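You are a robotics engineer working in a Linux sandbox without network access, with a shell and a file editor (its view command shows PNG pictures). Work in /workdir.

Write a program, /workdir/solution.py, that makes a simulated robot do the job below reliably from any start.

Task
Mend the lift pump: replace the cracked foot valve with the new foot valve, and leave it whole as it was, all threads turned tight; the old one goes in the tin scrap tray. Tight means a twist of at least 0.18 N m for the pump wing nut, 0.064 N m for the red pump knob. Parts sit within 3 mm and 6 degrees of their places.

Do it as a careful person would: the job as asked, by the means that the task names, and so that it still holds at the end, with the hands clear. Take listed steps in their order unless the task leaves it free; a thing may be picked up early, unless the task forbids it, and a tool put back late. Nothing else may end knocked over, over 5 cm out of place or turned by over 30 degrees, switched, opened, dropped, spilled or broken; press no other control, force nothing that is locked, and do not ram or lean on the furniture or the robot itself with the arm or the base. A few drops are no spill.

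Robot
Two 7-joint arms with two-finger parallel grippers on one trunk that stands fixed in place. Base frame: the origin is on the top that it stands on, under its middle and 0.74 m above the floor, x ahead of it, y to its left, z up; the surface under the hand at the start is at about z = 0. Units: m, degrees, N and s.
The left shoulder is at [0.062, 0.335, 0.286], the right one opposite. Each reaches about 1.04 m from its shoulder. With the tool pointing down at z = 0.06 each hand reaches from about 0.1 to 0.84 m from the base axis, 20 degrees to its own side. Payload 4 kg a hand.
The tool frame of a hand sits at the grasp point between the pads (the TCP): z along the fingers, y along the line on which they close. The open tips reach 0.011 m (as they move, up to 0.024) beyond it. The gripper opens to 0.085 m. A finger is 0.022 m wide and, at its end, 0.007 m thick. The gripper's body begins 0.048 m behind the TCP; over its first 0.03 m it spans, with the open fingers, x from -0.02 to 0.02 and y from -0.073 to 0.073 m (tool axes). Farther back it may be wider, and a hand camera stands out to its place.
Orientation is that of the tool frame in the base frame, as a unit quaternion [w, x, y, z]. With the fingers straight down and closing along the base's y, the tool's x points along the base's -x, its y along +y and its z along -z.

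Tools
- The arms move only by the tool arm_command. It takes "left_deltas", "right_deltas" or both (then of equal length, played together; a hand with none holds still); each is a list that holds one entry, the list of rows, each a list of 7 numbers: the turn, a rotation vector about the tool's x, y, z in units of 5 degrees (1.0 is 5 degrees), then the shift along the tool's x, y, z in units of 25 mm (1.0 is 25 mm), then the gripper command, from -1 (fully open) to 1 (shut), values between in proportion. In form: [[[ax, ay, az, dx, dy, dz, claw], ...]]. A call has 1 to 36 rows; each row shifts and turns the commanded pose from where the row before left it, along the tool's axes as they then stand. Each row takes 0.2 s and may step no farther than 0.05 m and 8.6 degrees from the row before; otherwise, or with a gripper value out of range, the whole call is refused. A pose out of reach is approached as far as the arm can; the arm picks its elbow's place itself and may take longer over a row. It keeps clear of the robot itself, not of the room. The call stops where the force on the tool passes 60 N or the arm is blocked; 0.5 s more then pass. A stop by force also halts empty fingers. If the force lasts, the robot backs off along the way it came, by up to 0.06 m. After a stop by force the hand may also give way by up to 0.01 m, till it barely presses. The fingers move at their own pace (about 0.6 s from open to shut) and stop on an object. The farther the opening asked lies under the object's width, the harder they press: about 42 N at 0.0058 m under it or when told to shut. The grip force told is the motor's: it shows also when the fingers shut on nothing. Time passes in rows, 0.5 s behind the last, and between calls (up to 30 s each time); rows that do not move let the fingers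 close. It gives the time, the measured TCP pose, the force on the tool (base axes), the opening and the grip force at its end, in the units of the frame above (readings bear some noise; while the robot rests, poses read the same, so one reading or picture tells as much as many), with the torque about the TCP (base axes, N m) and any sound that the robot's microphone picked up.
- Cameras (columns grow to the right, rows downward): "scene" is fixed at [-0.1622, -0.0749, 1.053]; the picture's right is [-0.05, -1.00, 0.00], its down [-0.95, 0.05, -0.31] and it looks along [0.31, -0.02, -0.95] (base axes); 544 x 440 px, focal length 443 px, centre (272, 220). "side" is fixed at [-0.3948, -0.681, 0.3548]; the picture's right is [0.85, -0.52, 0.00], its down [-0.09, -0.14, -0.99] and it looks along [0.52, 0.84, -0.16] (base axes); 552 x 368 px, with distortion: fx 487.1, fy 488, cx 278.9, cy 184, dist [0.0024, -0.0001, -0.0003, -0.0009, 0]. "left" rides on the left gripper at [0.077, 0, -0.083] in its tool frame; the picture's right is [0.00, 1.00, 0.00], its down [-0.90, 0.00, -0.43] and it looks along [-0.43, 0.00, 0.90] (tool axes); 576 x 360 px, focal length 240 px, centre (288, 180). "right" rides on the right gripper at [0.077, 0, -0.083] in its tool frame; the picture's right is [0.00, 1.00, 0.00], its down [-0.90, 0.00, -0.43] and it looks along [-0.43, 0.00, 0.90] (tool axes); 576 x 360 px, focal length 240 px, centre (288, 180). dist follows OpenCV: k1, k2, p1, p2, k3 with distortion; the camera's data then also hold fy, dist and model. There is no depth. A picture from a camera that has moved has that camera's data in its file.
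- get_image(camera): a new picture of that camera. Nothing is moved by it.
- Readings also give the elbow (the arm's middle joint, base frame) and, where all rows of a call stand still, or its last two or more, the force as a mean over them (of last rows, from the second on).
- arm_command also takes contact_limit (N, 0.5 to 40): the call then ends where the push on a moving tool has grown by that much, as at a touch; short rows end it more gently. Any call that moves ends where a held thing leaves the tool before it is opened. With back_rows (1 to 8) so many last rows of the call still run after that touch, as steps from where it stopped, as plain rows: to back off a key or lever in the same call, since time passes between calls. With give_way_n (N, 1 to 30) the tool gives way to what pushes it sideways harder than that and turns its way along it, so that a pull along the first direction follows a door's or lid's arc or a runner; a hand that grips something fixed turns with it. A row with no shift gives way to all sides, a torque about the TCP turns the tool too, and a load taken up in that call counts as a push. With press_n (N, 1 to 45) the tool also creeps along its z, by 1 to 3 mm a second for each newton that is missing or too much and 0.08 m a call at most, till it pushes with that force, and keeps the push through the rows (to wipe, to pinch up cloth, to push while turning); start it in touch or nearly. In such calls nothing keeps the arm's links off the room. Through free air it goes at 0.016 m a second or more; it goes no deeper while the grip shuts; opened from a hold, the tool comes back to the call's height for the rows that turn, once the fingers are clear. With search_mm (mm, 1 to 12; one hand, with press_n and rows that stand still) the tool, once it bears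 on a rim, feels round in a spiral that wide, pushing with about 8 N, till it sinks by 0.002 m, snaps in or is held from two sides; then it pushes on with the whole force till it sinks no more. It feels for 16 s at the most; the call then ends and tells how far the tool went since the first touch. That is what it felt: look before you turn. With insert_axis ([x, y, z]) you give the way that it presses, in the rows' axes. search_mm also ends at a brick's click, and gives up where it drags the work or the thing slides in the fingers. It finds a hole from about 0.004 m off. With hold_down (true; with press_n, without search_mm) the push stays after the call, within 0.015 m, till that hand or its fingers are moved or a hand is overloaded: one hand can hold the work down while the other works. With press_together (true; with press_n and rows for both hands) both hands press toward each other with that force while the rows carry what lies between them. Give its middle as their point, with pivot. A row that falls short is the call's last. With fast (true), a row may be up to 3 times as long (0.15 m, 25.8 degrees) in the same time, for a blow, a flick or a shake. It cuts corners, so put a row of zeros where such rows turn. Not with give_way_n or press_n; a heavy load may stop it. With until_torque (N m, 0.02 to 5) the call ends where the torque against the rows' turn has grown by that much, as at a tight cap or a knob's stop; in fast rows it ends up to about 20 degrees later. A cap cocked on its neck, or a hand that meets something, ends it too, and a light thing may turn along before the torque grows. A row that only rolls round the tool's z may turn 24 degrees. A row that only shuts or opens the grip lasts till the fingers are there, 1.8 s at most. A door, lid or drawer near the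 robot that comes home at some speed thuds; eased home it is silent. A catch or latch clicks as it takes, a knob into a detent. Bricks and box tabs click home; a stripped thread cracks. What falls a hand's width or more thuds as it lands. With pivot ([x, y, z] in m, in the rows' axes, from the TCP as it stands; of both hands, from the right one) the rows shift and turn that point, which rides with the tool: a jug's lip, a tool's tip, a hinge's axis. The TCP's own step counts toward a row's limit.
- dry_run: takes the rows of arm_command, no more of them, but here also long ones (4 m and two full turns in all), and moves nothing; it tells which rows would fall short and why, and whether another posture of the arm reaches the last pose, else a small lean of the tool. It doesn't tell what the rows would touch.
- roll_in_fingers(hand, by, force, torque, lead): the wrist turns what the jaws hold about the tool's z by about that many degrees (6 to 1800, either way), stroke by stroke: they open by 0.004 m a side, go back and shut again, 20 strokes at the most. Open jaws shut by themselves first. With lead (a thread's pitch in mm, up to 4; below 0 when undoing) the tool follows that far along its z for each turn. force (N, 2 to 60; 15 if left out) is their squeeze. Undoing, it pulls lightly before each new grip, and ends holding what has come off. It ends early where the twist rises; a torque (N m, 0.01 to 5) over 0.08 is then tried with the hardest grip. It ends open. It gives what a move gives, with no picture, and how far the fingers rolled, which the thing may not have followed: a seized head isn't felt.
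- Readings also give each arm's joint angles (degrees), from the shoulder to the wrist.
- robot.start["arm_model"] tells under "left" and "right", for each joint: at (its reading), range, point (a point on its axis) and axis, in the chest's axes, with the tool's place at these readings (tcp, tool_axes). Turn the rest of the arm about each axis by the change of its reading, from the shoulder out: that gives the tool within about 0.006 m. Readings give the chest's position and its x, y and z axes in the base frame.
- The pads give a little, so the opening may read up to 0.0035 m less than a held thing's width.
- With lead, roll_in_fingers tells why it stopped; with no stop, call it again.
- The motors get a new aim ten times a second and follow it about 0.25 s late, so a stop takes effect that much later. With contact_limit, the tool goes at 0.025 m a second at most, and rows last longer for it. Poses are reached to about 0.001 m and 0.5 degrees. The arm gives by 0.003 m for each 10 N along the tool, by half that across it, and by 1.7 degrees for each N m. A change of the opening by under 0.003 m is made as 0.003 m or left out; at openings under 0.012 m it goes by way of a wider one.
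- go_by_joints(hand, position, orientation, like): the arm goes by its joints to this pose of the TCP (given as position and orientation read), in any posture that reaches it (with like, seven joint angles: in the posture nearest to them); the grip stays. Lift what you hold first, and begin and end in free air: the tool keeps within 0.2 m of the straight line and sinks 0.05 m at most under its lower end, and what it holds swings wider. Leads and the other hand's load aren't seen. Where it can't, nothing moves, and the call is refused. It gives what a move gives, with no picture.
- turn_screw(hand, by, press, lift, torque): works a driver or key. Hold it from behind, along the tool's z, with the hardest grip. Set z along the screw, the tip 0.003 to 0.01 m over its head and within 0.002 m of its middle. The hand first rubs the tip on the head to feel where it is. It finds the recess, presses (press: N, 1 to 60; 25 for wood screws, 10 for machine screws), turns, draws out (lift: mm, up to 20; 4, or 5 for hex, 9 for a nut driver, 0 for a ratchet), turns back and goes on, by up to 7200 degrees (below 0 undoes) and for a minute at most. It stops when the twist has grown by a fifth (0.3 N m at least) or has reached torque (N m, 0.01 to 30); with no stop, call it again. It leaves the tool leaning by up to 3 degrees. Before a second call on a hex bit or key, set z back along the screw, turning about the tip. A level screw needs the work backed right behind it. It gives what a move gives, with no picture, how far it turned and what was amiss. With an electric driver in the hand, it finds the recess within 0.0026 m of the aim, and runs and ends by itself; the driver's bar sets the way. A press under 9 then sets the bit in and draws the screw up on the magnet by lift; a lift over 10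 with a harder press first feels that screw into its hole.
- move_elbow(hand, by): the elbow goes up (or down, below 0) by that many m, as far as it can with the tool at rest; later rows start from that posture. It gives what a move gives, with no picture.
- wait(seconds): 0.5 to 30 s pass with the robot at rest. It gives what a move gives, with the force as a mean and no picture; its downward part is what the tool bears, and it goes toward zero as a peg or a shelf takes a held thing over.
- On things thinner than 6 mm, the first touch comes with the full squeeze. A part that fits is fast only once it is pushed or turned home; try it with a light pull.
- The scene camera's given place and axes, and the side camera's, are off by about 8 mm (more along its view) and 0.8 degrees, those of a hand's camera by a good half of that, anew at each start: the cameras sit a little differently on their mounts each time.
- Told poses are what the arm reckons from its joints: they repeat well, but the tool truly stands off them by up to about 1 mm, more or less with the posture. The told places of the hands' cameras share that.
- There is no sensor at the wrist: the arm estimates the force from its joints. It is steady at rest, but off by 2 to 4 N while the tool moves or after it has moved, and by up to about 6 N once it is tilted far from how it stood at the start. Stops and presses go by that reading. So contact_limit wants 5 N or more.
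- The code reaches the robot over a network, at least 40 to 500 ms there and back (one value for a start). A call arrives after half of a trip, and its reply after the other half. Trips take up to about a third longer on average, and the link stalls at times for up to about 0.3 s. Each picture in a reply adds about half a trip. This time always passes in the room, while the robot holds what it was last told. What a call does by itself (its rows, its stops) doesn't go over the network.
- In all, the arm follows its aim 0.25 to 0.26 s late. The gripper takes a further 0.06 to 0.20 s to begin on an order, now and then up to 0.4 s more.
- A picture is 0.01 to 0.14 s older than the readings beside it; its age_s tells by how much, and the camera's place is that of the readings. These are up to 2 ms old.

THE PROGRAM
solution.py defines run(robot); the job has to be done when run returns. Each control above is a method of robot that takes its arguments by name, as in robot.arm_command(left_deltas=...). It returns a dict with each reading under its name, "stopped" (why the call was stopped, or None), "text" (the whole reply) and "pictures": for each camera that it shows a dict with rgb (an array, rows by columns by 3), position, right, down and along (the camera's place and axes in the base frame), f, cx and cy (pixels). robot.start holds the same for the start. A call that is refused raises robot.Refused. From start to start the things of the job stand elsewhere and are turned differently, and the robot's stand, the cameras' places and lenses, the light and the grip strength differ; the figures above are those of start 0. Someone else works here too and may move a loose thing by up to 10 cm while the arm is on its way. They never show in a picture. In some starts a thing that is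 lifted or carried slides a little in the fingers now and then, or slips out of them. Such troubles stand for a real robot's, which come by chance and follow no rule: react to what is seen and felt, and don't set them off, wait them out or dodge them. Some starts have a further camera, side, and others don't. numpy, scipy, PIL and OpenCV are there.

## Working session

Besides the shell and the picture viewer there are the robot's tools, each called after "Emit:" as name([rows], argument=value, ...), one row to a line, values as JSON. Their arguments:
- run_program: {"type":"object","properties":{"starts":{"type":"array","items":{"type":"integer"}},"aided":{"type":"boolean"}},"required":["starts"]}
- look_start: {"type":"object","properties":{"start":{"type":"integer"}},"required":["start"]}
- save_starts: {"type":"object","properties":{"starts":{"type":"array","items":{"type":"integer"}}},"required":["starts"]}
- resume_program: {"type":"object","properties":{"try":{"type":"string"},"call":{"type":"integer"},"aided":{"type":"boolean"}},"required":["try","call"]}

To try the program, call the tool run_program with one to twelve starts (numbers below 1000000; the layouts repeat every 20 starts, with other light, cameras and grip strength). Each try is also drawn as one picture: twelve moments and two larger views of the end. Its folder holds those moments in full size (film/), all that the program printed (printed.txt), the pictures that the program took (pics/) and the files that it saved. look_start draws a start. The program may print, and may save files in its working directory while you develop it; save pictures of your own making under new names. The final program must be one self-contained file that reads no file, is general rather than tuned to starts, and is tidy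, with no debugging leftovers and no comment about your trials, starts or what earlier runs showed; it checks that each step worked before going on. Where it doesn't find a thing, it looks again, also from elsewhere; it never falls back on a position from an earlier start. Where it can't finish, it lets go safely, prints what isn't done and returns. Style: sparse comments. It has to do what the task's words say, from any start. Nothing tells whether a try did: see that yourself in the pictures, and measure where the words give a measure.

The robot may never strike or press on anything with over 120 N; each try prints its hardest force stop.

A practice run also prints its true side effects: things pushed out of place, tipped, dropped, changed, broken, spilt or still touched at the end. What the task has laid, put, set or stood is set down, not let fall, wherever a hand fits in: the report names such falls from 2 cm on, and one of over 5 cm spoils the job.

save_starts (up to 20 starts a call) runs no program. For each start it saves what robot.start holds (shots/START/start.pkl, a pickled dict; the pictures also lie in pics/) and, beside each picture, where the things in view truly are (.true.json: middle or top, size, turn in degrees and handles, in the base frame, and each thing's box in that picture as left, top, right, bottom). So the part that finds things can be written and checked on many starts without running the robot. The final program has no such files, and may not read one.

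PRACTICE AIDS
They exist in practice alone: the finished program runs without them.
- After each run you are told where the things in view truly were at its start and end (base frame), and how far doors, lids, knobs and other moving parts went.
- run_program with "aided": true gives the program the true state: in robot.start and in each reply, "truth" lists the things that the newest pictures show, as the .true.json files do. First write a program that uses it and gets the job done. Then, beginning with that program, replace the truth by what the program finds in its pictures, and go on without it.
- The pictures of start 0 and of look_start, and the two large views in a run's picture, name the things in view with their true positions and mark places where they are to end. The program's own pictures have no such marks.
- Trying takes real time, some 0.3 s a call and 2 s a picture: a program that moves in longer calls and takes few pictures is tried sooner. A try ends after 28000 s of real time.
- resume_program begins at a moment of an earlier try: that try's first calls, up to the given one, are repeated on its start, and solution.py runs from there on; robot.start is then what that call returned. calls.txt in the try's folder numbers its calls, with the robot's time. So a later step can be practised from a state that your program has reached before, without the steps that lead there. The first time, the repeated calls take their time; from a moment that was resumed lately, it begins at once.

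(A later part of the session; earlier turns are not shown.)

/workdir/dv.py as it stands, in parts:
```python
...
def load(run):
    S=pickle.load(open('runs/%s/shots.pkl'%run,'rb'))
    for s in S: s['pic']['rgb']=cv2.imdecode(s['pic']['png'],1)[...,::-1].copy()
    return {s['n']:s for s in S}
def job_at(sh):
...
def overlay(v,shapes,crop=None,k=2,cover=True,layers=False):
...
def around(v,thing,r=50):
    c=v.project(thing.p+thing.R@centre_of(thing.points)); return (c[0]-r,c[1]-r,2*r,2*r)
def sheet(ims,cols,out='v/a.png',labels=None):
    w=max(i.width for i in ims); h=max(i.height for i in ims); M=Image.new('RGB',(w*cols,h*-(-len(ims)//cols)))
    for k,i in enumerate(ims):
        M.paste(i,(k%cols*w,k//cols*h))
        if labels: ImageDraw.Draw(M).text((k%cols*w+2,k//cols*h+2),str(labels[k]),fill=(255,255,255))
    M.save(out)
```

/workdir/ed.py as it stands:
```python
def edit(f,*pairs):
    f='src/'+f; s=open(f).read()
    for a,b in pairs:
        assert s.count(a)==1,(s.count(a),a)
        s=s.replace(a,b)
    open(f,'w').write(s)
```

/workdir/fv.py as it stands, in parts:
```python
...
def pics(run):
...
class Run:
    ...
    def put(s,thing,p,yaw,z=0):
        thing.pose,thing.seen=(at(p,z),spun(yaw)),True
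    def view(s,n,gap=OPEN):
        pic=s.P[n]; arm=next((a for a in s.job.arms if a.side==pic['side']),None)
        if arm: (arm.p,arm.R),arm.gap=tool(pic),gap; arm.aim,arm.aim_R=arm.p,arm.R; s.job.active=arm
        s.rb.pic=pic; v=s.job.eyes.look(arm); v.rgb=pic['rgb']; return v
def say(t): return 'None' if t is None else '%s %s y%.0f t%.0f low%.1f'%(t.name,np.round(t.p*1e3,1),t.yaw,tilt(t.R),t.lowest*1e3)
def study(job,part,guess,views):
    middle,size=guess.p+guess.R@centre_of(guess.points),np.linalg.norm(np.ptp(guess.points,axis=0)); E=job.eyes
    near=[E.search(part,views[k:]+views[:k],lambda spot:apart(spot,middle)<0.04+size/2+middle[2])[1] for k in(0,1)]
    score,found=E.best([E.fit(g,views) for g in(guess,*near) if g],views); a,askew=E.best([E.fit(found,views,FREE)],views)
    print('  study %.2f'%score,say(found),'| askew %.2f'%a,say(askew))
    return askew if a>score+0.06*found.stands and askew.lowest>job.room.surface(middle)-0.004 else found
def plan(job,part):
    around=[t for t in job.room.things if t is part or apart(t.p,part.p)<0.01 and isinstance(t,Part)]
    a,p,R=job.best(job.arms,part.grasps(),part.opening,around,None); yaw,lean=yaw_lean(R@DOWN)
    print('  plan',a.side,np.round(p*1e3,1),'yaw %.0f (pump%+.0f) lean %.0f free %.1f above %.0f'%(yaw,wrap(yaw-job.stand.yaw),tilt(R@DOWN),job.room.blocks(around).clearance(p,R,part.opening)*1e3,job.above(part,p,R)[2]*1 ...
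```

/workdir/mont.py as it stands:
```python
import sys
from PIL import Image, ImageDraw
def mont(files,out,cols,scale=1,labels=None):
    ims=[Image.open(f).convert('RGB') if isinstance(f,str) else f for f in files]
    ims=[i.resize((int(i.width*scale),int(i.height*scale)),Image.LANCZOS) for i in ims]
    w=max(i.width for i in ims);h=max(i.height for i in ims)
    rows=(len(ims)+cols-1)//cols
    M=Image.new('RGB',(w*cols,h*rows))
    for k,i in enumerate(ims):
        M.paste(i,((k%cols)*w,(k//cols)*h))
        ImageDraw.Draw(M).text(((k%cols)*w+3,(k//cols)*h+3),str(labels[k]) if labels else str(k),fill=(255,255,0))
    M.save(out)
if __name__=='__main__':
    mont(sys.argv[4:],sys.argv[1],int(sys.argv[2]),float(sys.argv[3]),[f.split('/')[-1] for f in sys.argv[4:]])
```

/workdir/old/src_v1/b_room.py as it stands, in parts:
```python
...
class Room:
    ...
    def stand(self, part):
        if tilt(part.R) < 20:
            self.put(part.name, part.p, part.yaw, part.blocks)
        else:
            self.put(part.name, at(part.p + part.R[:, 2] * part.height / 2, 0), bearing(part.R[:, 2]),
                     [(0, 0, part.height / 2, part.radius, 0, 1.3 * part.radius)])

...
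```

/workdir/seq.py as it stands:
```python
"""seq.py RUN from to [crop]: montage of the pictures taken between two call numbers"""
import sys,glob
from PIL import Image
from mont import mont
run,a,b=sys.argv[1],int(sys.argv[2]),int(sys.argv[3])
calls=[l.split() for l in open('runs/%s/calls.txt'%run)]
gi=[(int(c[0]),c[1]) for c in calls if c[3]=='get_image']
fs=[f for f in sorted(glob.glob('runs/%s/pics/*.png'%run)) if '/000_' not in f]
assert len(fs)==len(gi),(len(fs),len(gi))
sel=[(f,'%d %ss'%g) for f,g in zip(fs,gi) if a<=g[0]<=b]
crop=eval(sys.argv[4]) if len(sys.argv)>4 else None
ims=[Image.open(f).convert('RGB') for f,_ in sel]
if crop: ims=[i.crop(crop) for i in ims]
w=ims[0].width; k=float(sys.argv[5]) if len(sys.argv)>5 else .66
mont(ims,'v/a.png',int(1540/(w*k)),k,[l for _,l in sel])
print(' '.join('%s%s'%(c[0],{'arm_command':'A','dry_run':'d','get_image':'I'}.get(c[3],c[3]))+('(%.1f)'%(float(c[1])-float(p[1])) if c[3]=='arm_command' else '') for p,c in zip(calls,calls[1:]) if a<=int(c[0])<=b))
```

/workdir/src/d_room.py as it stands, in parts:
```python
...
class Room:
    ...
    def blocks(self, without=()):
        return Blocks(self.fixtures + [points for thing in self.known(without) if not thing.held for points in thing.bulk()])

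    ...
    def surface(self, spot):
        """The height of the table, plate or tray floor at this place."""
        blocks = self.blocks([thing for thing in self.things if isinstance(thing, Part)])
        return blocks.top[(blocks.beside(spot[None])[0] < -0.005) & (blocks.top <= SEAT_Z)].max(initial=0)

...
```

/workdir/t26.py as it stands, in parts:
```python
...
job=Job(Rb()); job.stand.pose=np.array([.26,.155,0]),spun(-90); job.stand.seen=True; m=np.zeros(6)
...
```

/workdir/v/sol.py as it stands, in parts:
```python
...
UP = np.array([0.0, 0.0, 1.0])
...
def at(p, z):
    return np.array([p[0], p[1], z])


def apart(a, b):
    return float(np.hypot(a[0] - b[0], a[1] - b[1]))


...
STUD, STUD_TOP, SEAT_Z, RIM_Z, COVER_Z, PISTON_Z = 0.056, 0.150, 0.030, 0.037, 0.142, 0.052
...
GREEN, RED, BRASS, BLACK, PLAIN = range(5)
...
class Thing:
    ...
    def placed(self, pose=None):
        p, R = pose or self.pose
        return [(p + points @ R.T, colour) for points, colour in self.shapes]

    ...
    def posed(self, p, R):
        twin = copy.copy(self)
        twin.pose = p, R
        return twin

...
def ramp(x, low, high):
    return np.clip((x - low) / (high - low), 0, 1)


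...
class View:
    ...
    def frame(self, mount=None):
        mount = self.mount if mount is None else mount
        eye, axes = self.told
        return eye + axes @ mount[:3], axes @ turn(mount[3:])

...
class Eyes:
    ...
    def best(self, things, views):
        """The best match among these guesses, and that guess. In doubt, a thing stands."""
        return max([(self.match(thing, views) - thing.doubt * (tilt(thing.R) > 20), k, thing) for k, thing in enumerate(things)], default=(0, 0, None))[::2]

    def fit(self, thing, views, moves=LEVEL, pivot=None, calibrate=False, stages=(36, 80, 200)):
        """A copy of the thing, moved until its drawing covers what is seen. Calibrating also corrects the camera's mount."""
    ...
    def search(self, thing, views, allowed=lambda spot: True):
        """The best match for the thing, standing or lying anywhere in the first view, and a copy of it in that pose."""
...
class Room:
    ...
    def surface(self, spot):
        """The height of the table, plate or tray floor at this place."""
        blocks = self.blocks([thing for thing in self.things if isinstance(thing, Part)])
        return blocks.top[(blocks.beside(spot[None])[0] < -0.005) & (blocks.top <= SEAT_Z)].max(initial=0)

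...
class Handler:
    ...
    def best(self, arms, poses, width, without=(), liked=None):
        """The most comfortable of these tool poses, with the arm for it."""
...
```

View /workdir/v/a.png

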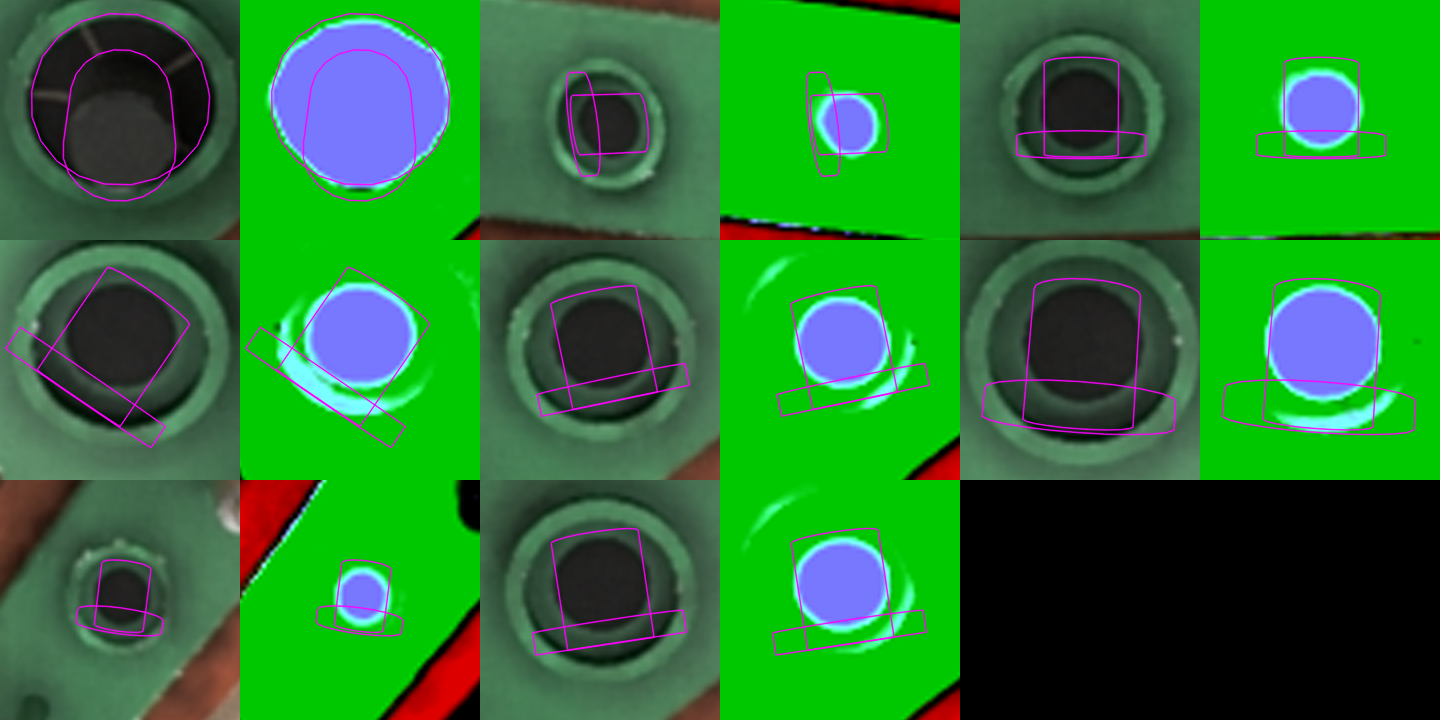

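```bash
cd /workdir && cat > t34.py <<'EOF'
from fv import *
r=Run('044_start246',(0.21,0.055),-90,(11,14,17)); job=r.job
job.stand.p=at(job.stand.p,3e-17)
r.put(job.tray,(0.315,0.228),-63); r.put(job.leaflet,(0.62,-0.005),-89); r.put(job.plunger,(0.299,-0.14),-121); r.put(job.barrel,(0.420,0.115),-112)
r.put(job.nuts[0],(0.33,0.054),179); r.put(job.nuts[1],(0.331,-0.02),-137); r.put(job.new,(0.073,-0.187),0)
old=job.old; print('surface',job.room.surface(job.stand.p))
for n0,ns in((116,(119,122,125)),(141,(144,147,150))):
    old.seen=False; v=r.view(n0); sc,g=job.eyes.search(old,[v]); print(n0,sc,say(g))
    vs=[r.view(n) for n in ns]; f=study(job,old,g,vs); old.pose=f.pose; old.seen=True; plan(job,old)
EOF
python3 t34.py
cat > t35.py <<'EOF'
from fv import *
P=pics('044_start243'); print([(n,p['side']) for n,p in P.items()][:8])
r=Run('044_start243',(0.455,0.09),180,(11,14,17)); job=r.job
r.put(job.tray,(0.675,0.172),-170); r.put(job.leaflet,(0.524,-0.305),-174); r.put(job.plunger,(0.53,0.255),-165)
r.put(job.nuts[0],(0.395,0.207),-89); r.put(job.nuts[1],(0.456,-0.031),90); r.put(job.new,(0.454,0.089),0,0.03)
b=job.barrel; ims=[]
for n0,ns,ex in((296,(299,302,305),(308,311,314,317)),(326,(329,332,335),(338,341,344,347))):
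    b.seen=False; v=r.view(n0); sc,g=job.eyes.search(b,[v]); print(n0,sc,say(g))
    vs=[r.view(n) for n in ns]; f=study(job,b,g,vs); b.pose=f.pose; b.seen=True; plan(job,b)
    ims+=[overlay(w,f.placed(),around(w,f,70),2.5) for w in vs]
    for n in ex:
        w=r.view(n,.075); sc,f=job.eyes.best([job.eyes.fit(b,[w])],[w]); b.pose=f.pose; print('   ex',n,'%.2f'%sc,say(f)); plan(job,b)
    ims+=[overlay(w,f.placed(),around(w,f,70),2.5)]
sheet(ims,4)
EOF
python3 t35.py
```

```text
pump [ 2.10347422e-01  5.44381892e-02 -2.77555756e-17] -89.81735046138601 0.9235972166061401
surface 0.015000000000000032
116 0.7155545949935913 cracked valve [211.9  54.2  15. ] y-107 t0 low15.0
  study 0.63 cracked valve [209.7  54.1  15. ] y-105 t0 low15.0 | askew 0.62 cracked valve [210.   53.8  17.5] y-92 t2 low16.9
  plan right [217.1  54.2  48.6] yaw -180 (pump-90) lean 18 free -4.8 above 99
141 0.6753543615341187 cracked valve [209.2  55.4  15. ] y-98 t0 low15.0
  study 0.63 cracked valve [209.7  54.2  15. ] y-86 t0 low15.0 | askew 0.63 cracked valve [209.8  53.4  16.9] y-88 t3 low16.1
  plan right [220.2  55.   48.5] yaw -176 (pump-86) lean 26 free -4.2 above 99
[(5, 'scene'), (11, 'left'), (14, 'left'), (17, 'left'), (20, 'left'), (30, 'left'), (39, 'left'), (44, 'left')]
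pump [4.55930474e-01 8.78008131e-02 1.38777878e-17] 179.74702340886057 0.9197580218315125
296 0.6365467309951782 barrel [410.4  13.5  -0. ] y-21 t0 low-0.0
  study 0.59 barrel [410.7  11.8  -0. ] y-16 t0 low-0.0 | askew 0.70 barrel [398.5 -24.6   8.3] y-15 t33 low-4.6
  plan left [410.7  11.8  93. ] yaw 129 (pump-50) lean 0 free 31.0 above 143
   ex 308 0.64 barrel [410.6   8.4  -0. ] y-33 t0 low-0.0
  plan left [410.6   8.4  93. ] yaw 112 (pump-68) lean 0 free 33.7 above 143
   ex 311 0.66 barrel [409.8   7.5  -0. ] y-10 t0 low-0.0
  plan left [409.8   7.5  93. ] yaw 135 (pump-45) lean 0 free 34.2 above 143
   ex 314 0.66 barrel [409.7   8.5  -0. ] y-26 t0 low-0.0
  plan left [409.7   8.5  93. ] yaw 119 (pump-61) lean 0 free 33.6 above 143
   ex 317 0.62 barrel [410.2   9.8  -0. ] y-32 t0 low-0.0
  plan left [410.2   9.8  93. ] yaw 113 (pump-66) lean 0 free 32.3 above 143
326 0.8532286834716797 barrel [390.1 -39.8  25. ] y-27 t90 low-0.0
  study 0.37 barrel [407.1  11.1  -0. ] y-11 t0 low-0.0 | askew 0.46 barrel [398.3 -24.8   8. ] y-11 t32 low-4.5
  plan left [407.1  11.1  93. ] yaw 134 (pump-46) lean 0 free 31.0 above 143
   ex 338 0.63 barrel [407.6   8.5   0. ] y-24 t0 low0.0
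  plan left [407.6   8.5  93. ] yaw 121 (pump-58) lean 0 free 33.5 above 143
   ex 341 0.67 barrel [406.2   6.9  -0. ] y-5 t0 low-0.0
  plan left [406.2   6.9  93. ] yaw 140 (pump-40) lean 0 free 29.7 above 143
   ex 344 0.64 barrel [407.7   7.6  -0. ] y-25 t0 low-0.0
  plan left [407.7   7.6  93. ] yaw 120 (pump-59) lean 0 free 34.5 above 143
   ex 347 0.69 barrel [407.1   7.6  -0. ] y-6 t0 low-0.0
  plan left [407.1   7.6  93. ] yaw 139 (pump-40) lean 0 free 30.1 above 143
```

View /workdir/v/a.png

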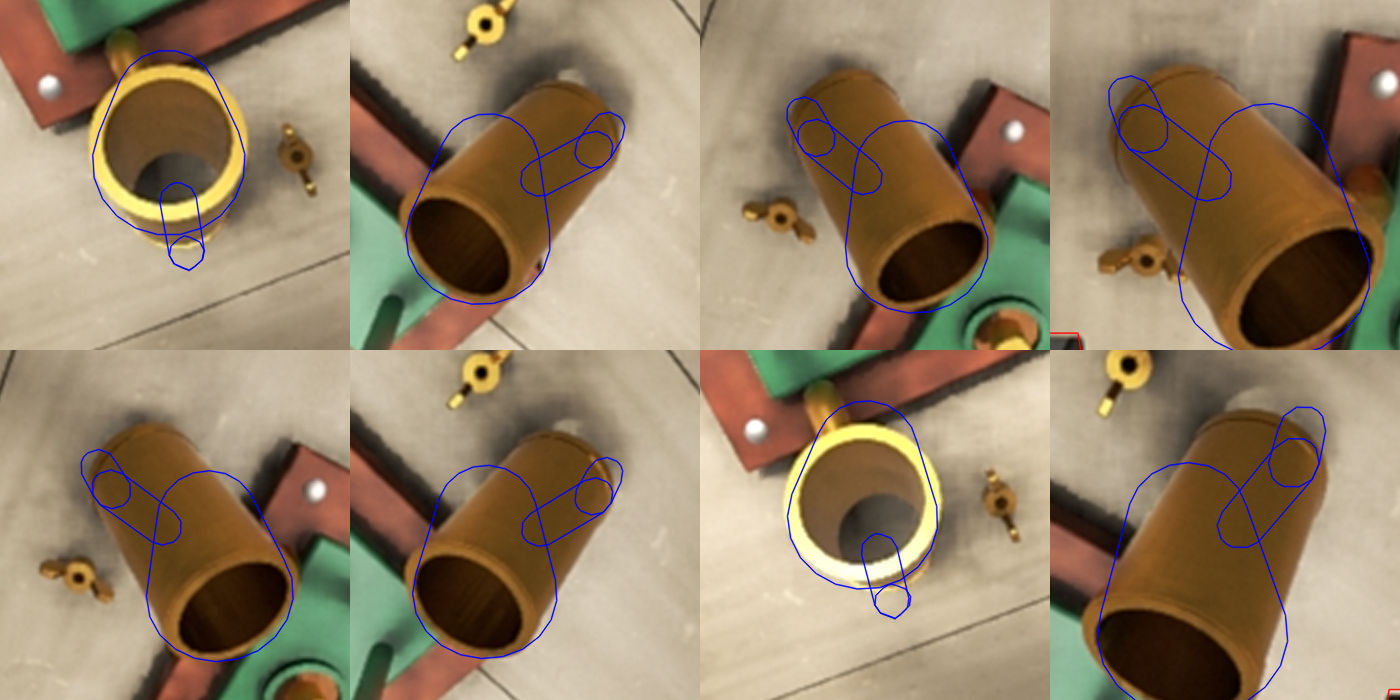

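```bash
cd /workdir && python3 seq.py 044_start242 0 400 "(60,0,516,360)" 0.42; cat t31.py; python3 seq.py 044_start241 0 400 "(60,0,516,360)" 0.42 >/dev/null; python3 seq.py 044_start242 0 400 "(60,0,516,360)" 0.42 >/dev/null
```

```text
2A(5.6) 3d 4A(5.7) 5I 6d 7A(0.9) 8go_by_joints 9d 10A(3.2) 11I 12d 13A(3.6) 14move_elbow 15I 16d 17A(3.6) 18I 19d 20A(5.1) 21I 22d 23A(4.3) 24A(0.8) 25A(1.2) 26A(7.8) 27A(7.8) 28A(6.0) 29A(0.8) 30A(1.7) 31I 32A(0.9) 33A(2.6) 34A(1.0) 35A(2.8) 36A(0.8) 37A(0.9) 38d 39A(2.8) 40I 41A(0.9) 42A(2.1) 43A(1.0) 44A(1.0) 45I 46d 47A(3.0) 48A(0.7) 49A(1.3) 50A(7.9) 51A(7.8) 52A(6.0) 53A(0.7) 54A(1.8) 55I 56A(0.9) 57A(2.6) 58A(1.2) 59A(2.6) 60A(0.7) 61A(1.0) 62d 63A(3.7) 64I 65A(0.9) 66A(2.1) 67A(1.0) 68A(0.9) 69I 70d 71A(3.2) 72I 73A(0.9) 74A(2.6) 75A(1.2) 76A(0.8) 77A(1.4) 78d 79A(3.2) 80I 81A(1.7) 82A(2.2) 83A(1.2) 84A(1.0) 85I 86d 87A(4.1) 88I 89A(1.0) 90A(2.6) 91A(1.7) 92A(0.8) 93A(1.0) 94d 95A(2.9) 96I 97A(1.0) 98A(2.1) 99A(1.2) 100A(1.0) 101I 102d 103A(3.8) 104I 105A(0.8) 106A(2.7) 107A(1.7) 108A(0.8) 109A(1.4) 110d 111A(4.8) 112I 113A(1.6) 114A(2.6) 115A(1.2) 116A(1.0) 117I 118d 119A(6.6) 120I 121A(0.8) 122A(2.6) 123A(1.0) 124A(0.8) 125A(1.0) 126d 127A(5.9) 128I 129A(0.9) 130A(2.0) 131A(1.2) 132A(1.0) 133I 134d 135A(3.2) 136I 137A(0.9) 138A(2.6) 139A(1.1) 140A(0.8) 141A(1.0) 142d 143A(3.9) 144I 145A(0.8) 146A(1.6) 147A(1.0) 148A(1.7) 149I 150d 151A(3.4) 152I 153A(0.9) 154A(2.6) 155A(1.7) 156A(0.8) 157A(1.0) 158d 159A(3.4) 160I 161A(1.0) 162A(2.2) 163A(1.2) 164A(1.0) 165I 166d 167A(4.2) 168I 169A(0.9) 170A(2.8) 171A(1.6) 172A(0.8) 173A(1.0) 174d 175A(2.4) 176I 177A(0.9) 178A(2.6) 179I 180A(0.8) 181A(1.7) 182A(1.1) 183A(1.0) 184I 185d 186A(3.8) 187A(2.2) 188A(1.3) 189A(1.4) 190A(0.7) 191d 192A(2.1) 193A(2.3) 194A(0.8) 195d 196A(3.1) 197I 198A(0.9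) 199A(2.6) 200A(1.2) 201A(0.8) 202A(0.9) 203d 204A(2.8) 205I 206A(0.8) 207A(1.4) 208A(2.4) 209A(0.8) 210A(0.8) 211A(0.9) 212A(1.0) 213A(0.8) 214I 215A(1.9) 216A(0.8) 217A(1.2) 218A(13.9) 219A(13.8) 220A(7.2) 221A(1.0) 222A(1.0) 223A(1.0) 224A(1.0) 225A(1.0) 226A(1.0) 227A(0.9) 228A(1.2) 229A(1.8) 230I 231A(1.9) 232A(0.8) 233A(1.2) 234A(1.0) 235A(1.0) 236A(0.9) 237A(1.0) 238A(1.0) 239A(1.0) 240A(1.4) 241A(1.8) 242I 243d 244A(2.8) 245I 246A(0.9) 247A(2.5) 248A(1.2) 249A(0.8) 250A(1.0) 251d 252A(3.7) 253I 254A(0.9) 255A(1.3) 256A(17.2) 257A(2.4) 258A(0.8) 259A(0.8) 260A(1.4) 261A(1.0) 262A(0.8) 263I 264A(2.0) 265A(0.8) 266A(1.3) 267A(13.8) 268A(13.9) 269A(7.2) 270A(1.0) 271A(1.0) 272A(1.0) 273A(1.1) 274A(1.0) 275A(1.0) 276A(1.2) 277A(1.8) 278I 279d 280A(3.8) 281A(0.8) 282A(1.2) 283A(1.0) 284A(1.0) 285A(0.9) 286A(1.0) 287A(1.0) 288A(1.0) 289A(1.0) 290A(1.5) 291A(2.3) 292I 293d 294A(4.9)
import sys, mock, numpy as np, cv2, time
S=mock.S
def one(n):
    cv2.setNumThreads(1); m=mock.Mock(n); job=S.Job(m); job.survey(); out=[]
    for k,part in ((5,job.new),(0,job.nuts[0])):
        h=m.O[k]; h.undone=None
        for w in h.ways()+h.ways()[1:2]:
            h.p=S.at(m.stand.p,0); h.p=m.free(h,.12); m.rest(h,S.spun(m.rng.uniform(0,360))@w.R); part.p=h.p+[.02,0,.1]; t=time.time()
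            try: job.hunt(part); e=np.linalg.norm(part.mark-h.mark); a=S.angle_of(part.R[:,2]@h.R[:,2])
            except S.Failed: e=a=99
            out.append((part.name[:5],round(S.tilt(h.R)),e<.004 and a<20,time.time()-t))
            h.R=np.eye(3)
    return out
if __name__=='__main__':
    from multiprocessing import Pool
    with Pool(2) as P: R=sum(P.map(one,range(int(sys.argv[1])),1),[])
    for key in sorted({r[:2] for r in R}):
        a=np.array([r[2:] for r in R if r[:2]==key]); print(key,int(a[:,0].sum()),'/',len(a),'%.1fs'%a[:,1].mean())
```

View /workdir/v/a.png

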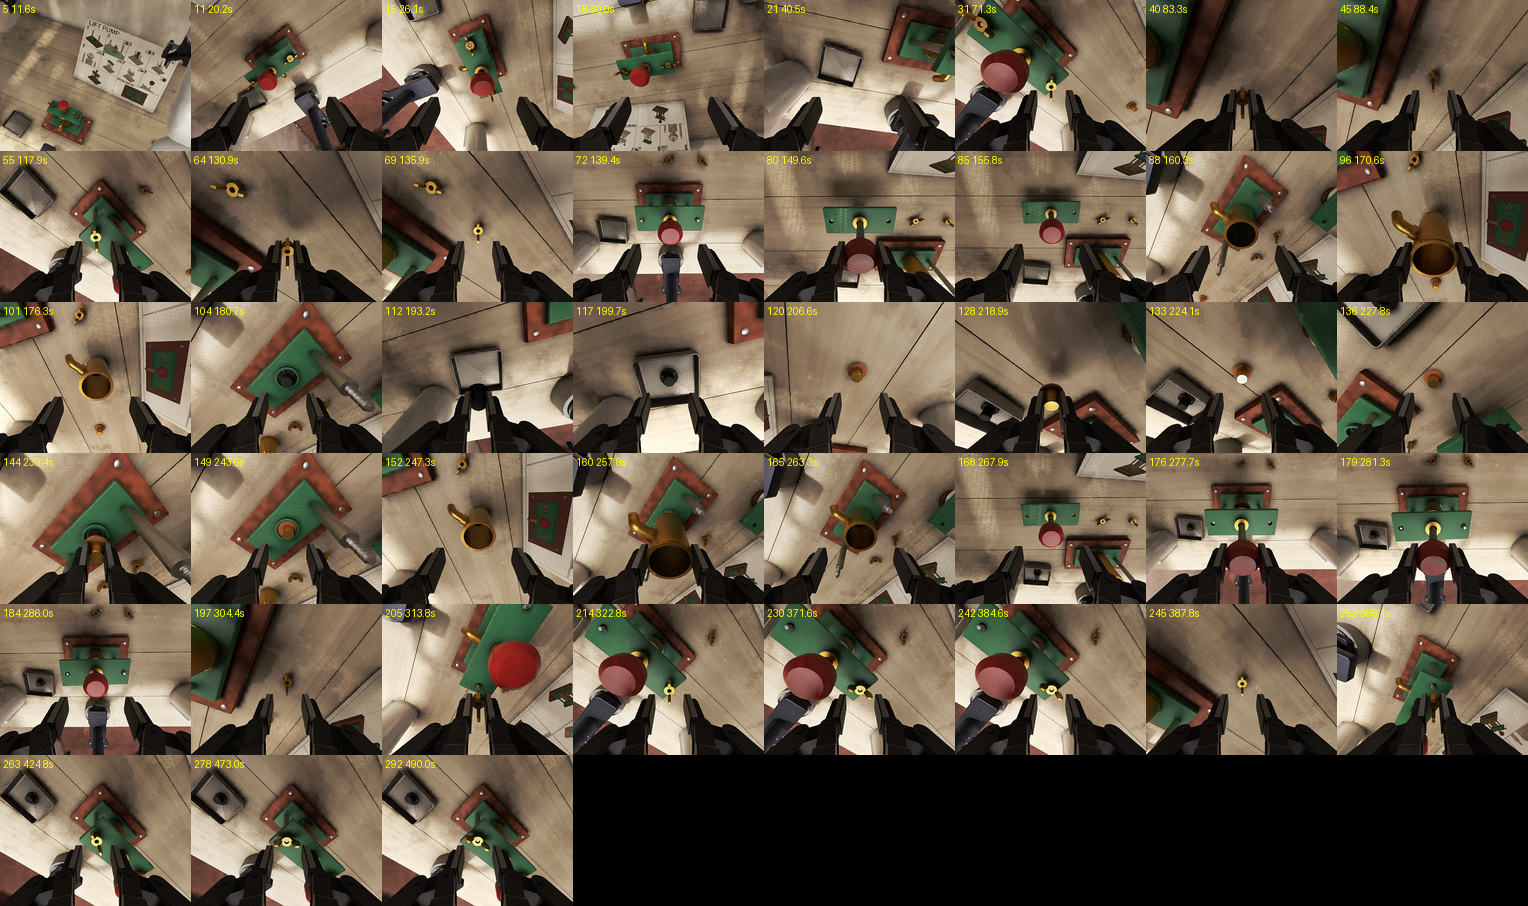

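```bash
cd /workdir && cat > solution.py <<'EOF'
def run(robot):
    print(robot.start['stopped'], robot.start['right_position'], robot.start['right_wrist_force'])
EOF
for f in t27 t28 t29 t30; do echo "## $f"; head -c 1500 $f.py; done; ls -d runs/*/ | wc -l; ls runs/*/shots.pkl | wc -l
```

```text
## t27
from dv import *
import json,glob
job=Job(Rb()); job.stand.pose=np.array([.26,.155,0]),spun(-90); job.stand.seen=True; m=np.zeros(6)
def V(n):
    f='runs/040_start228/pics/%d_right'%n; j=json.load(open(f+'.json')); j['rgb']=np.array(Image.open(f+'.png').convert('RGB')); v=View(j,m,[]); v.rgb=j['rgb']; return v
job.eyes.fit(job.stand,[V(n) for n in(142,145,150)],0*LEVEL,calibrate=True)
g=job.old.at_home(job.stand); a=[];b=[]
ring=[(turned((r,z))+job.stand.p,1) for r,z in((.0165,.038),(.0195,.038))]
for n,r in ((135,40),(138,18),(162,18),(145,32),(153,32),(175,40)):
    v=V(n); a.append(overlay(v,g.placed()+ring,around(v,g,r),130/r)); b.append(overlay(v,g.placed(),around(v,g,r),130/r,layers=True))
sheet(a+b,6)
## t28
from dv import *
import json
D=pickle.load(open('v/valve_views.pkl','rb')); full=[];empty=[]
for d in D:
    sh=d['sh']; st=pickle.loads(sh['state']); T={t['name']:t for t in st['things']}; c=np.array(d['o']['centre']); P=T['pump']['p']
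    if any(a['load'] for a in st['arms']): continue
    eye=np.array(sh['pic']['position']); q=(P+UP*.04-eye)@np.array([sh['pic'][k] for k in('right','down','along')]).T; px=np.array([288,180])+240*q[:2]/q[2]
    if not(100<px[0]<476 and 30<px[1]<220): continue
    if c[2]>.035: full.append(sh)
    elif apart(T['new valve']['p'],P)>.05: empty.append(sh)
full=full[::max(1,len(full)//45)]; print(len(full),len(empty)); np.set_printoptions(precision=2,suppress=True,linewidth=150)
J=[]
for kind,L in(('full',full),('empty',empty)):
    for sh in L:
        sh['pic']['rgb']=cv2.imdecode(sh['pic']['png'],1)[...,::-1].copy(); J.append((kind,*job_at(sh)))
def seg(a,top): return np.array([r*heading(a+d)+UP*z for r in(.0163,.0195) for d in(-23,0,23) for z in(SEAT_Z,top)])
for r,ring in ((0,0),(.006,0),(.008,0),(.01,0),(.01,.04),(.008,.04),(0,.04)):
    R={'full':[],'empty':[]}
    for kind,job,v in J:
        base=[s for s in Stand().shapes if s[1]!=BLACK]; job.stand.shapes=base+[(turned((r,SEAT_Z)),BLACK)]*(r>0)+[(seg(a,ring),GREEN) for a in range(0,360,45)]*(ring>0)
        g=job.old.at_home(job.stand); g.held=None; f=job.eyes.fit(g,[v],LEVEL*(1,1,1,1,1,0)); R[kind].append((job.eyes.match(f,[v]),apart(f.p,g.p)*1000))
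    print(r,ring,*[(k,np.percentile(## t29
import mock, numpy as np, sys
S=mock.S; _n=mock.Mock.note
def note(s,t):
    if t.startswith('hit'):
        for k,a in s.A.items():
            if k[0]==t[4]: print(t,'%.1f'%s.t,'tool rel tray',np.round((a['p']-s.tray.p)@s.tray.R*1000),'gap %.0f'%(a['gap']*1000),'yaw %.0f lean %.0f'%(S.wrap(S.yaw_lean(a['R']@S.DOWN)[0]-s.tray.yaw,180),S.tilt(a['R']@S.DOWN)),a['hold'] and a['hold'].name)
    _n(s,t)
mock.Mock.note=note
for n in map(int,sys.argv[1:]): mock.one((n,'dsm',False))
## t30
import sys, mock, numpy as np, cv2
S=mock.S; M=[None]; _i=mock.Mock.__init__
def init(s,*a): _i(s,*a); M[0]=s
mock.Mock.__init__=init
_b=S.Eyes.best
def best(self,things,views):
    r=_b(self,things,views)
    if things and things[0].name=='new valve' and len(views)>1 and 200<M[0].t<285:
        t=M[0].O[5]; g=things[0].posed(t.p,t.R)
        print('%.0f'%M[0].t,len(views),['%.2f t%.0f y%.0f'%(self.match(x,views),S.tilt(x.R),S.bearing(x.R[:,2])) for x in things],'TRUE %.2f y%.0f'%(self.match(g,views),S.bearing(t.R[:,2])),file=sys.stderr)
    return r
S.Eyes.best=best
mock.one((29,'dsm',False))
154
79
```

Emit:
resume_program(try="044_start242", call=189, aided=true)

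```text
start 242: the program ran to its end; ended at 295 s after 0 calls; force stops 1, the hardest at 60 N; side effects: none; picture: runs/045_start242/film.png
truly, at the start (base frame, m): new foot valve middle [0.287, -0.381, 0.011], turned 31.0 degrees; pump barrel middle [0.19, 0.005, 0.075], turned -90.0 degrees; pump cover middle [0.21, 0.005, 0.142], turned -90.0 degrees; pump wing nut middle [0.21, 0.061, 0.153], turned -90.0 degrees; pump wing nut middle [0.21, -0.051, 0.153], turned -90.0 degrees; red pump knob middle [0.21, 0.005, 0.195], turned -90.0 degrees; tin scrap tray top [0.115, 0.208, 0.004], turned -97.0 degrees; leaflet middle [0.529, -0.124, 0.133], turned -94.0 degrees
truly, at the end (base frame, m): new foot valve middle [0.211, 0.005, 0.041], turned 145.0 degrees; pump barrel middle [0.191, 0.005, 0.075], turned -91.0 degrees; pump cover middle [0.21, 0.006, 0.142], turned -91.0 degrees; pump wing nut middle [0.329, -0.085, 0.011], turned -135.0 degrees; pump wing nut middle [0.33, 0.004, 0.011], turned -62.0 degrees; red pump knob middle [0.211, 0.006, 0.195], turned -90.0 degrees; cracked foot valve middle [0.121, 0.206, 0.015], turned 120.0 degrees; tin scrap tray top [0.115, 0.208, 0.004], turned -97.0 degrees; tin scrap tray middle [0.115, 0.208, 0.012], turned -97.0 degrees; leaflet middle [0.529, -0.124, 0.133], turned -94.0 degrees
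stopped in row 1 (right hand): the force on the tool passed its limit at 60 N (the readings are from after the stop); the commanded pose is now the measured one [0.21, -0.0501, 0.166] [0.0, -0.1, 1.2]
```

```bash
cd /workdir && cp old/final_044.py solution.py
```

```text
(no output)
```

```bash
cd /workdir && python3 - <<'EOF'
from ed import edit
edit('d_room.py',("(blocks.top <= SEAT_Z)","(blocks.top < SEAT_Z + 0.001)"))
EOF
cat > t36.py <<'EOF'
"""collect views of the black valve with its true middle"""
from fv import *
out=[]
for f in sorted(glob.glob('runs/*/shots.pkl')):
    try: L=pickle.load(open(f,'rb'))
    except Exception: continue
    if not isinstance(L,list): continue
    k=0
    for sh in L:
        if not isinstance(sh,dict) or 'state' not in sh or not sh.get('truth') or sh['side']=='scene': continue
        o=[o for o in sh['truth'] if 'cracked' in o['name'] and 'centre' in o]
        if not o: continue
        st=pickle.loads(sh['state']); T={t['name']:t for t in st['things']}
        if any(a['load'] for a in st['arms']) or not T['pump']['seen'] or 'shapes' not in T['plunger']: continue
        c=np.array(o[0]['centre']); eye=np.array(sh['pic']['position']); q=(c-eye)@np.array([sh['pic'][k] for k in('right','down','along')]).T; px=np.array([288,180])+240*q[:2]/q[2]
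        if not(60<px[0]<516 and 25<px[1]<215): continue
        kind='seat' if c[2]>.035 else 'tray' if apart(c,T['scrap tray']['p'])<.04 else 'table'
        if kind=='seat' and apart(T['barrel']['p'],c)<.03: continue
        out.append(dict(run=f.split('/')[1],sh=sh,c=c,kind=kind+('_lying' if o[0].get('tilt',0)>20 else ''),d=q[2]))
import collections; print(collections.Counter(d['kind'] for d in out)); print(collections.Counter(d['run'] for d in out if d['kind'] not in('seat','tray')))
pickle.dump(out,open('v/black.pkl','wb'))
EOF
python3 t36.py
```

```text
Counter({'tray': 175, 'seat': 101, 'seat_lying': 47, 'table': 5, 'tray_lying': 1})
Counter({'042_start239': 42, '043_start239': 6, '031_start14': 5})
```

```bash
cd /workdir && cat > t37.py <<'EOF'
from fv import *
import sys
D=pickle.load(open('v/black.pkl','rb')); J=[]
for kind,step in(('seat',3),('tray',5),('seat_lying',7),('table',1),('tray_lying',1)):
    for d in [d for d in D if d['kind']==kind][::step]:
        sh=d['sh']; sh['pic']['rgb']=cv2.imdecode(sh['pic']['png'],1)[...,::-1].copy()
        try: job,v=job_at(sh)
        except Exception as e: continue
        J.append((kind,job,v,d['c'],'%s:%d'%(d['run'],sh['n'])))
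import io,contextlib
with contextlib.redirect_stdout(io.StringIO()):
    r=Run('044_start246',(0.21,0.055),-90,(11,14,17)); job=r.job
    r.put(job.tray,(0.315,0.228),-63); r.put(job.leaflet,(0.62,-0.005),-89); r.put(job.plunger,(0.299,-0.14),-121); r.put(job.barrel,(0.420,0.115),-112)
    r.put(job.nuts[0],(0.33,0.054),179); r.put(job.nuts[1],(0.331,-0.02),-137); r.put(job.new,(0.073,-0.187),0)
    for n in (116,119,125,141,144,150,176,179): J.append(('246',job,r.view(n),np.array([.271,.175,.012]),n))
    J.append(('246',job,r.view(133,.045),np.array([.271,.175,.012]),133))
    P=pics('040_start228'); r=Run('040_start228',(0.26,0.155),-90,[n for n,p in P.items() if p['side']!='scene'][:3])
    for n,p in list(P.items()):
        if p['side']!='scene' and 130<n<180: J.append(('228',r.job,r.view(n),np.array([.26,.155,.041]),n))
def local(v,size,lo,hi):
    if not hasattr(v,'c0'): v.c0=v.colours.copy()
    v.colours=v.c0.copy()
    if size:
        eye,ax=v.frame(); k=int(v.focal[0]*size/max(eye[2]-0.03,0.1))|1
        v.colours[...,BLACK]*=ramp(cv2.morphologyEx(v.light.astype(np.float32),cv2.MORPH_CLOSE,np.ones((k,k)))-v.light,lo,hi)
if __name__=='__main__':
  for size,lo,hi in eval(sys.argv[1]):
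    R={}
    for kind,job,v,c,name in J:
        local(v,size,lo,hi); old=job.old; old.held=None; old.seen=False
        s,g=job.eyes.search(old,[v],lambda p:apart(p,c)<0.03); e=np.linalg.norm(g.p+g.R@[0,0,.011]-c)*1e3 if g else 99
        f,_=job.eyes.search(old,[v],lambda p:apart(p,c)>0.04)
        R.setdefault(kind,[]).append((s,e,f))
    print(size,lo,hi)
    for k,a in R.items():
        a=np.array(a); print('  %-11s n%2d true'%(k,len(a)),np.round(np.percentile(a[:,0],[0,15,50,90]),2),'err',np.round(np.percentile(a[:,1],[50,85,100]),1),'false',np.round(np.percentile(a[:,2],[50,85,100]),2),flush=True)
EOF
export OMP_NUM_THREADS=1 OPENBLAS_NUM_THREADS=1; time timeout 570 python3 t37.py "[(0,0,0),(0.045,0.2,0.4),(0.045,0.3,0.5)]"
```

```text
0 0 0
  seat        n34 true [0.62 0.7  0.77 0.81] err [1.1 7.3 9.1] false [0.12 0.65 0.77]
  tray        n35 true [0.   0.   0.   0.94] err [99. 99. 99.] false [0.   0.27 0.77]
  seat_lying  n 7 true [0.   0.   0.69 0.74] err [ 8.6 99.  99. ] false [-0.01  0.03  0.07]
  table       n 5 true [0.   0.   0.   0.36] err [99. 99. 99.] false [0.15 0.2  0.21]
  tray_lying  n 1 true [0.65 0.65 0.65 0.65] err [9. 9. 9.] false [0.47 0.47 0.47]
  246         n 9 true [0.   0.   0.67 0.86] err [ 6.5 99.  99. ] false [0.13 0.33 0.78]
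  228         n16 true [0.66 0.69 0.75 0.84] err [1.2 3.3 3.7] false [-0.05  0.02  0.24]
0.045 0.2 0.4
  seat        n34 true [0.62 0.7  0.77 0.81] err [1.  7.3 9.1] false [0.28 0.67 0.84]
  tray        n35 true [0.   0.69 0.88 0.95] err [ 3.3  6.5 99. ] false [0.   0.27 0.8 ]
  seat_lying  n 7 true [0.   0.   0.68 0.74] err [ 8.6 99.  99. ] false [-0.01  0.03  0.07]
  table       n 5 true [0.   0.   0.   0.36] err [99. 99. 99.] false [0.15 0.18 0.22]
  tray_lying  n 1 true [0.65 0.65 0.65 0.65] err [9. 9. 9.] false [0.44 0.44 0.44]
  246         n 9 true [0.   0.66 0.68 0.86] err [ 6.6  7.6 99. ] false [0.23 0.47 0.64]
  228         n16 true [0.66 0.69 0.75 0.84] err [1.2 3.3 3.7] false [-0.05 -0.    0.24]
0.045 0.3 0.5
  seat        n34 true [0.62 0.7  0.77 0.81] err [1.1 7.3 9.2] false [0.35 0.66 0.84]
  tray        n35 true [0.   0.65 0.86 0.95] err [ 3.1  5.7 99. ] false [0.   0.22 0.69]
  seat_lying  n 7 true [0.   0.   0.69 0.73] err [ 8.7 99.  99. ] false [-0.01  0.03  0.06]
  table       n 5 true [0.   0.   0.6  0.73] err [ 8.3 99.  99. ] false [0.15 0.17 0.19]
  tray_lying  n 1 true [0.71 0.71 0.71 0.71] err [7.5 7.5 7.5] false [0.47 0.47 0.47]
  246         n 9 true [0.65 0.67 0.71 0.86] err [4.5 7.1 7.4] false [0.45 0.47 0.63]
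  228         n16 true [0.66 0.69 0.75 0.84] err [1.2 3.3 3.7] false [-0.04 -0.    0.24]
real	3m7.765s
user	3m6.485s
sys	0m2.527s
```

```bash
cd /workdir && cat > t38.py <<'EOF'
from t37 import *
size,lo,hi=eval(sys.argv[1]); ims=[]; lab=[]
for kind,job,v,c,name in J:
    local(v,size,lo,hi); old=job.old; old.held=None; old.seen=False
    s,g=job.eyes.search(old,[v],lambda p:apart(p,c)<0.03)
    if s<0.55:
        t=old.posed(c-UP*.011,np.eye(3)); ims+=[overlay(v,g.placed() if g else [],around(v,t,40),2.2,layers=l) for l in(0,1)]; lab+=['miss %.2f'%s,name]
    f,g=job.eyes.search(old,[v],lambda p:apart(p,c)>0.04)
    if f>0.5: ims+=[overlay(v,g.placed(),around(v,g,40),2.2,layers=l) for l in(0,1)]; lab+=['false %.2f'%f,name]
print(len(ims)); sheet(ims[:64],8,labels=lab)
EOF
export OMP_NUM_THREADS=1 OPENBLAS_NUM_THREADS=1; timeout 570 python3 t38.py "(0.045,0.3,0.5)"
```

```text
46
```

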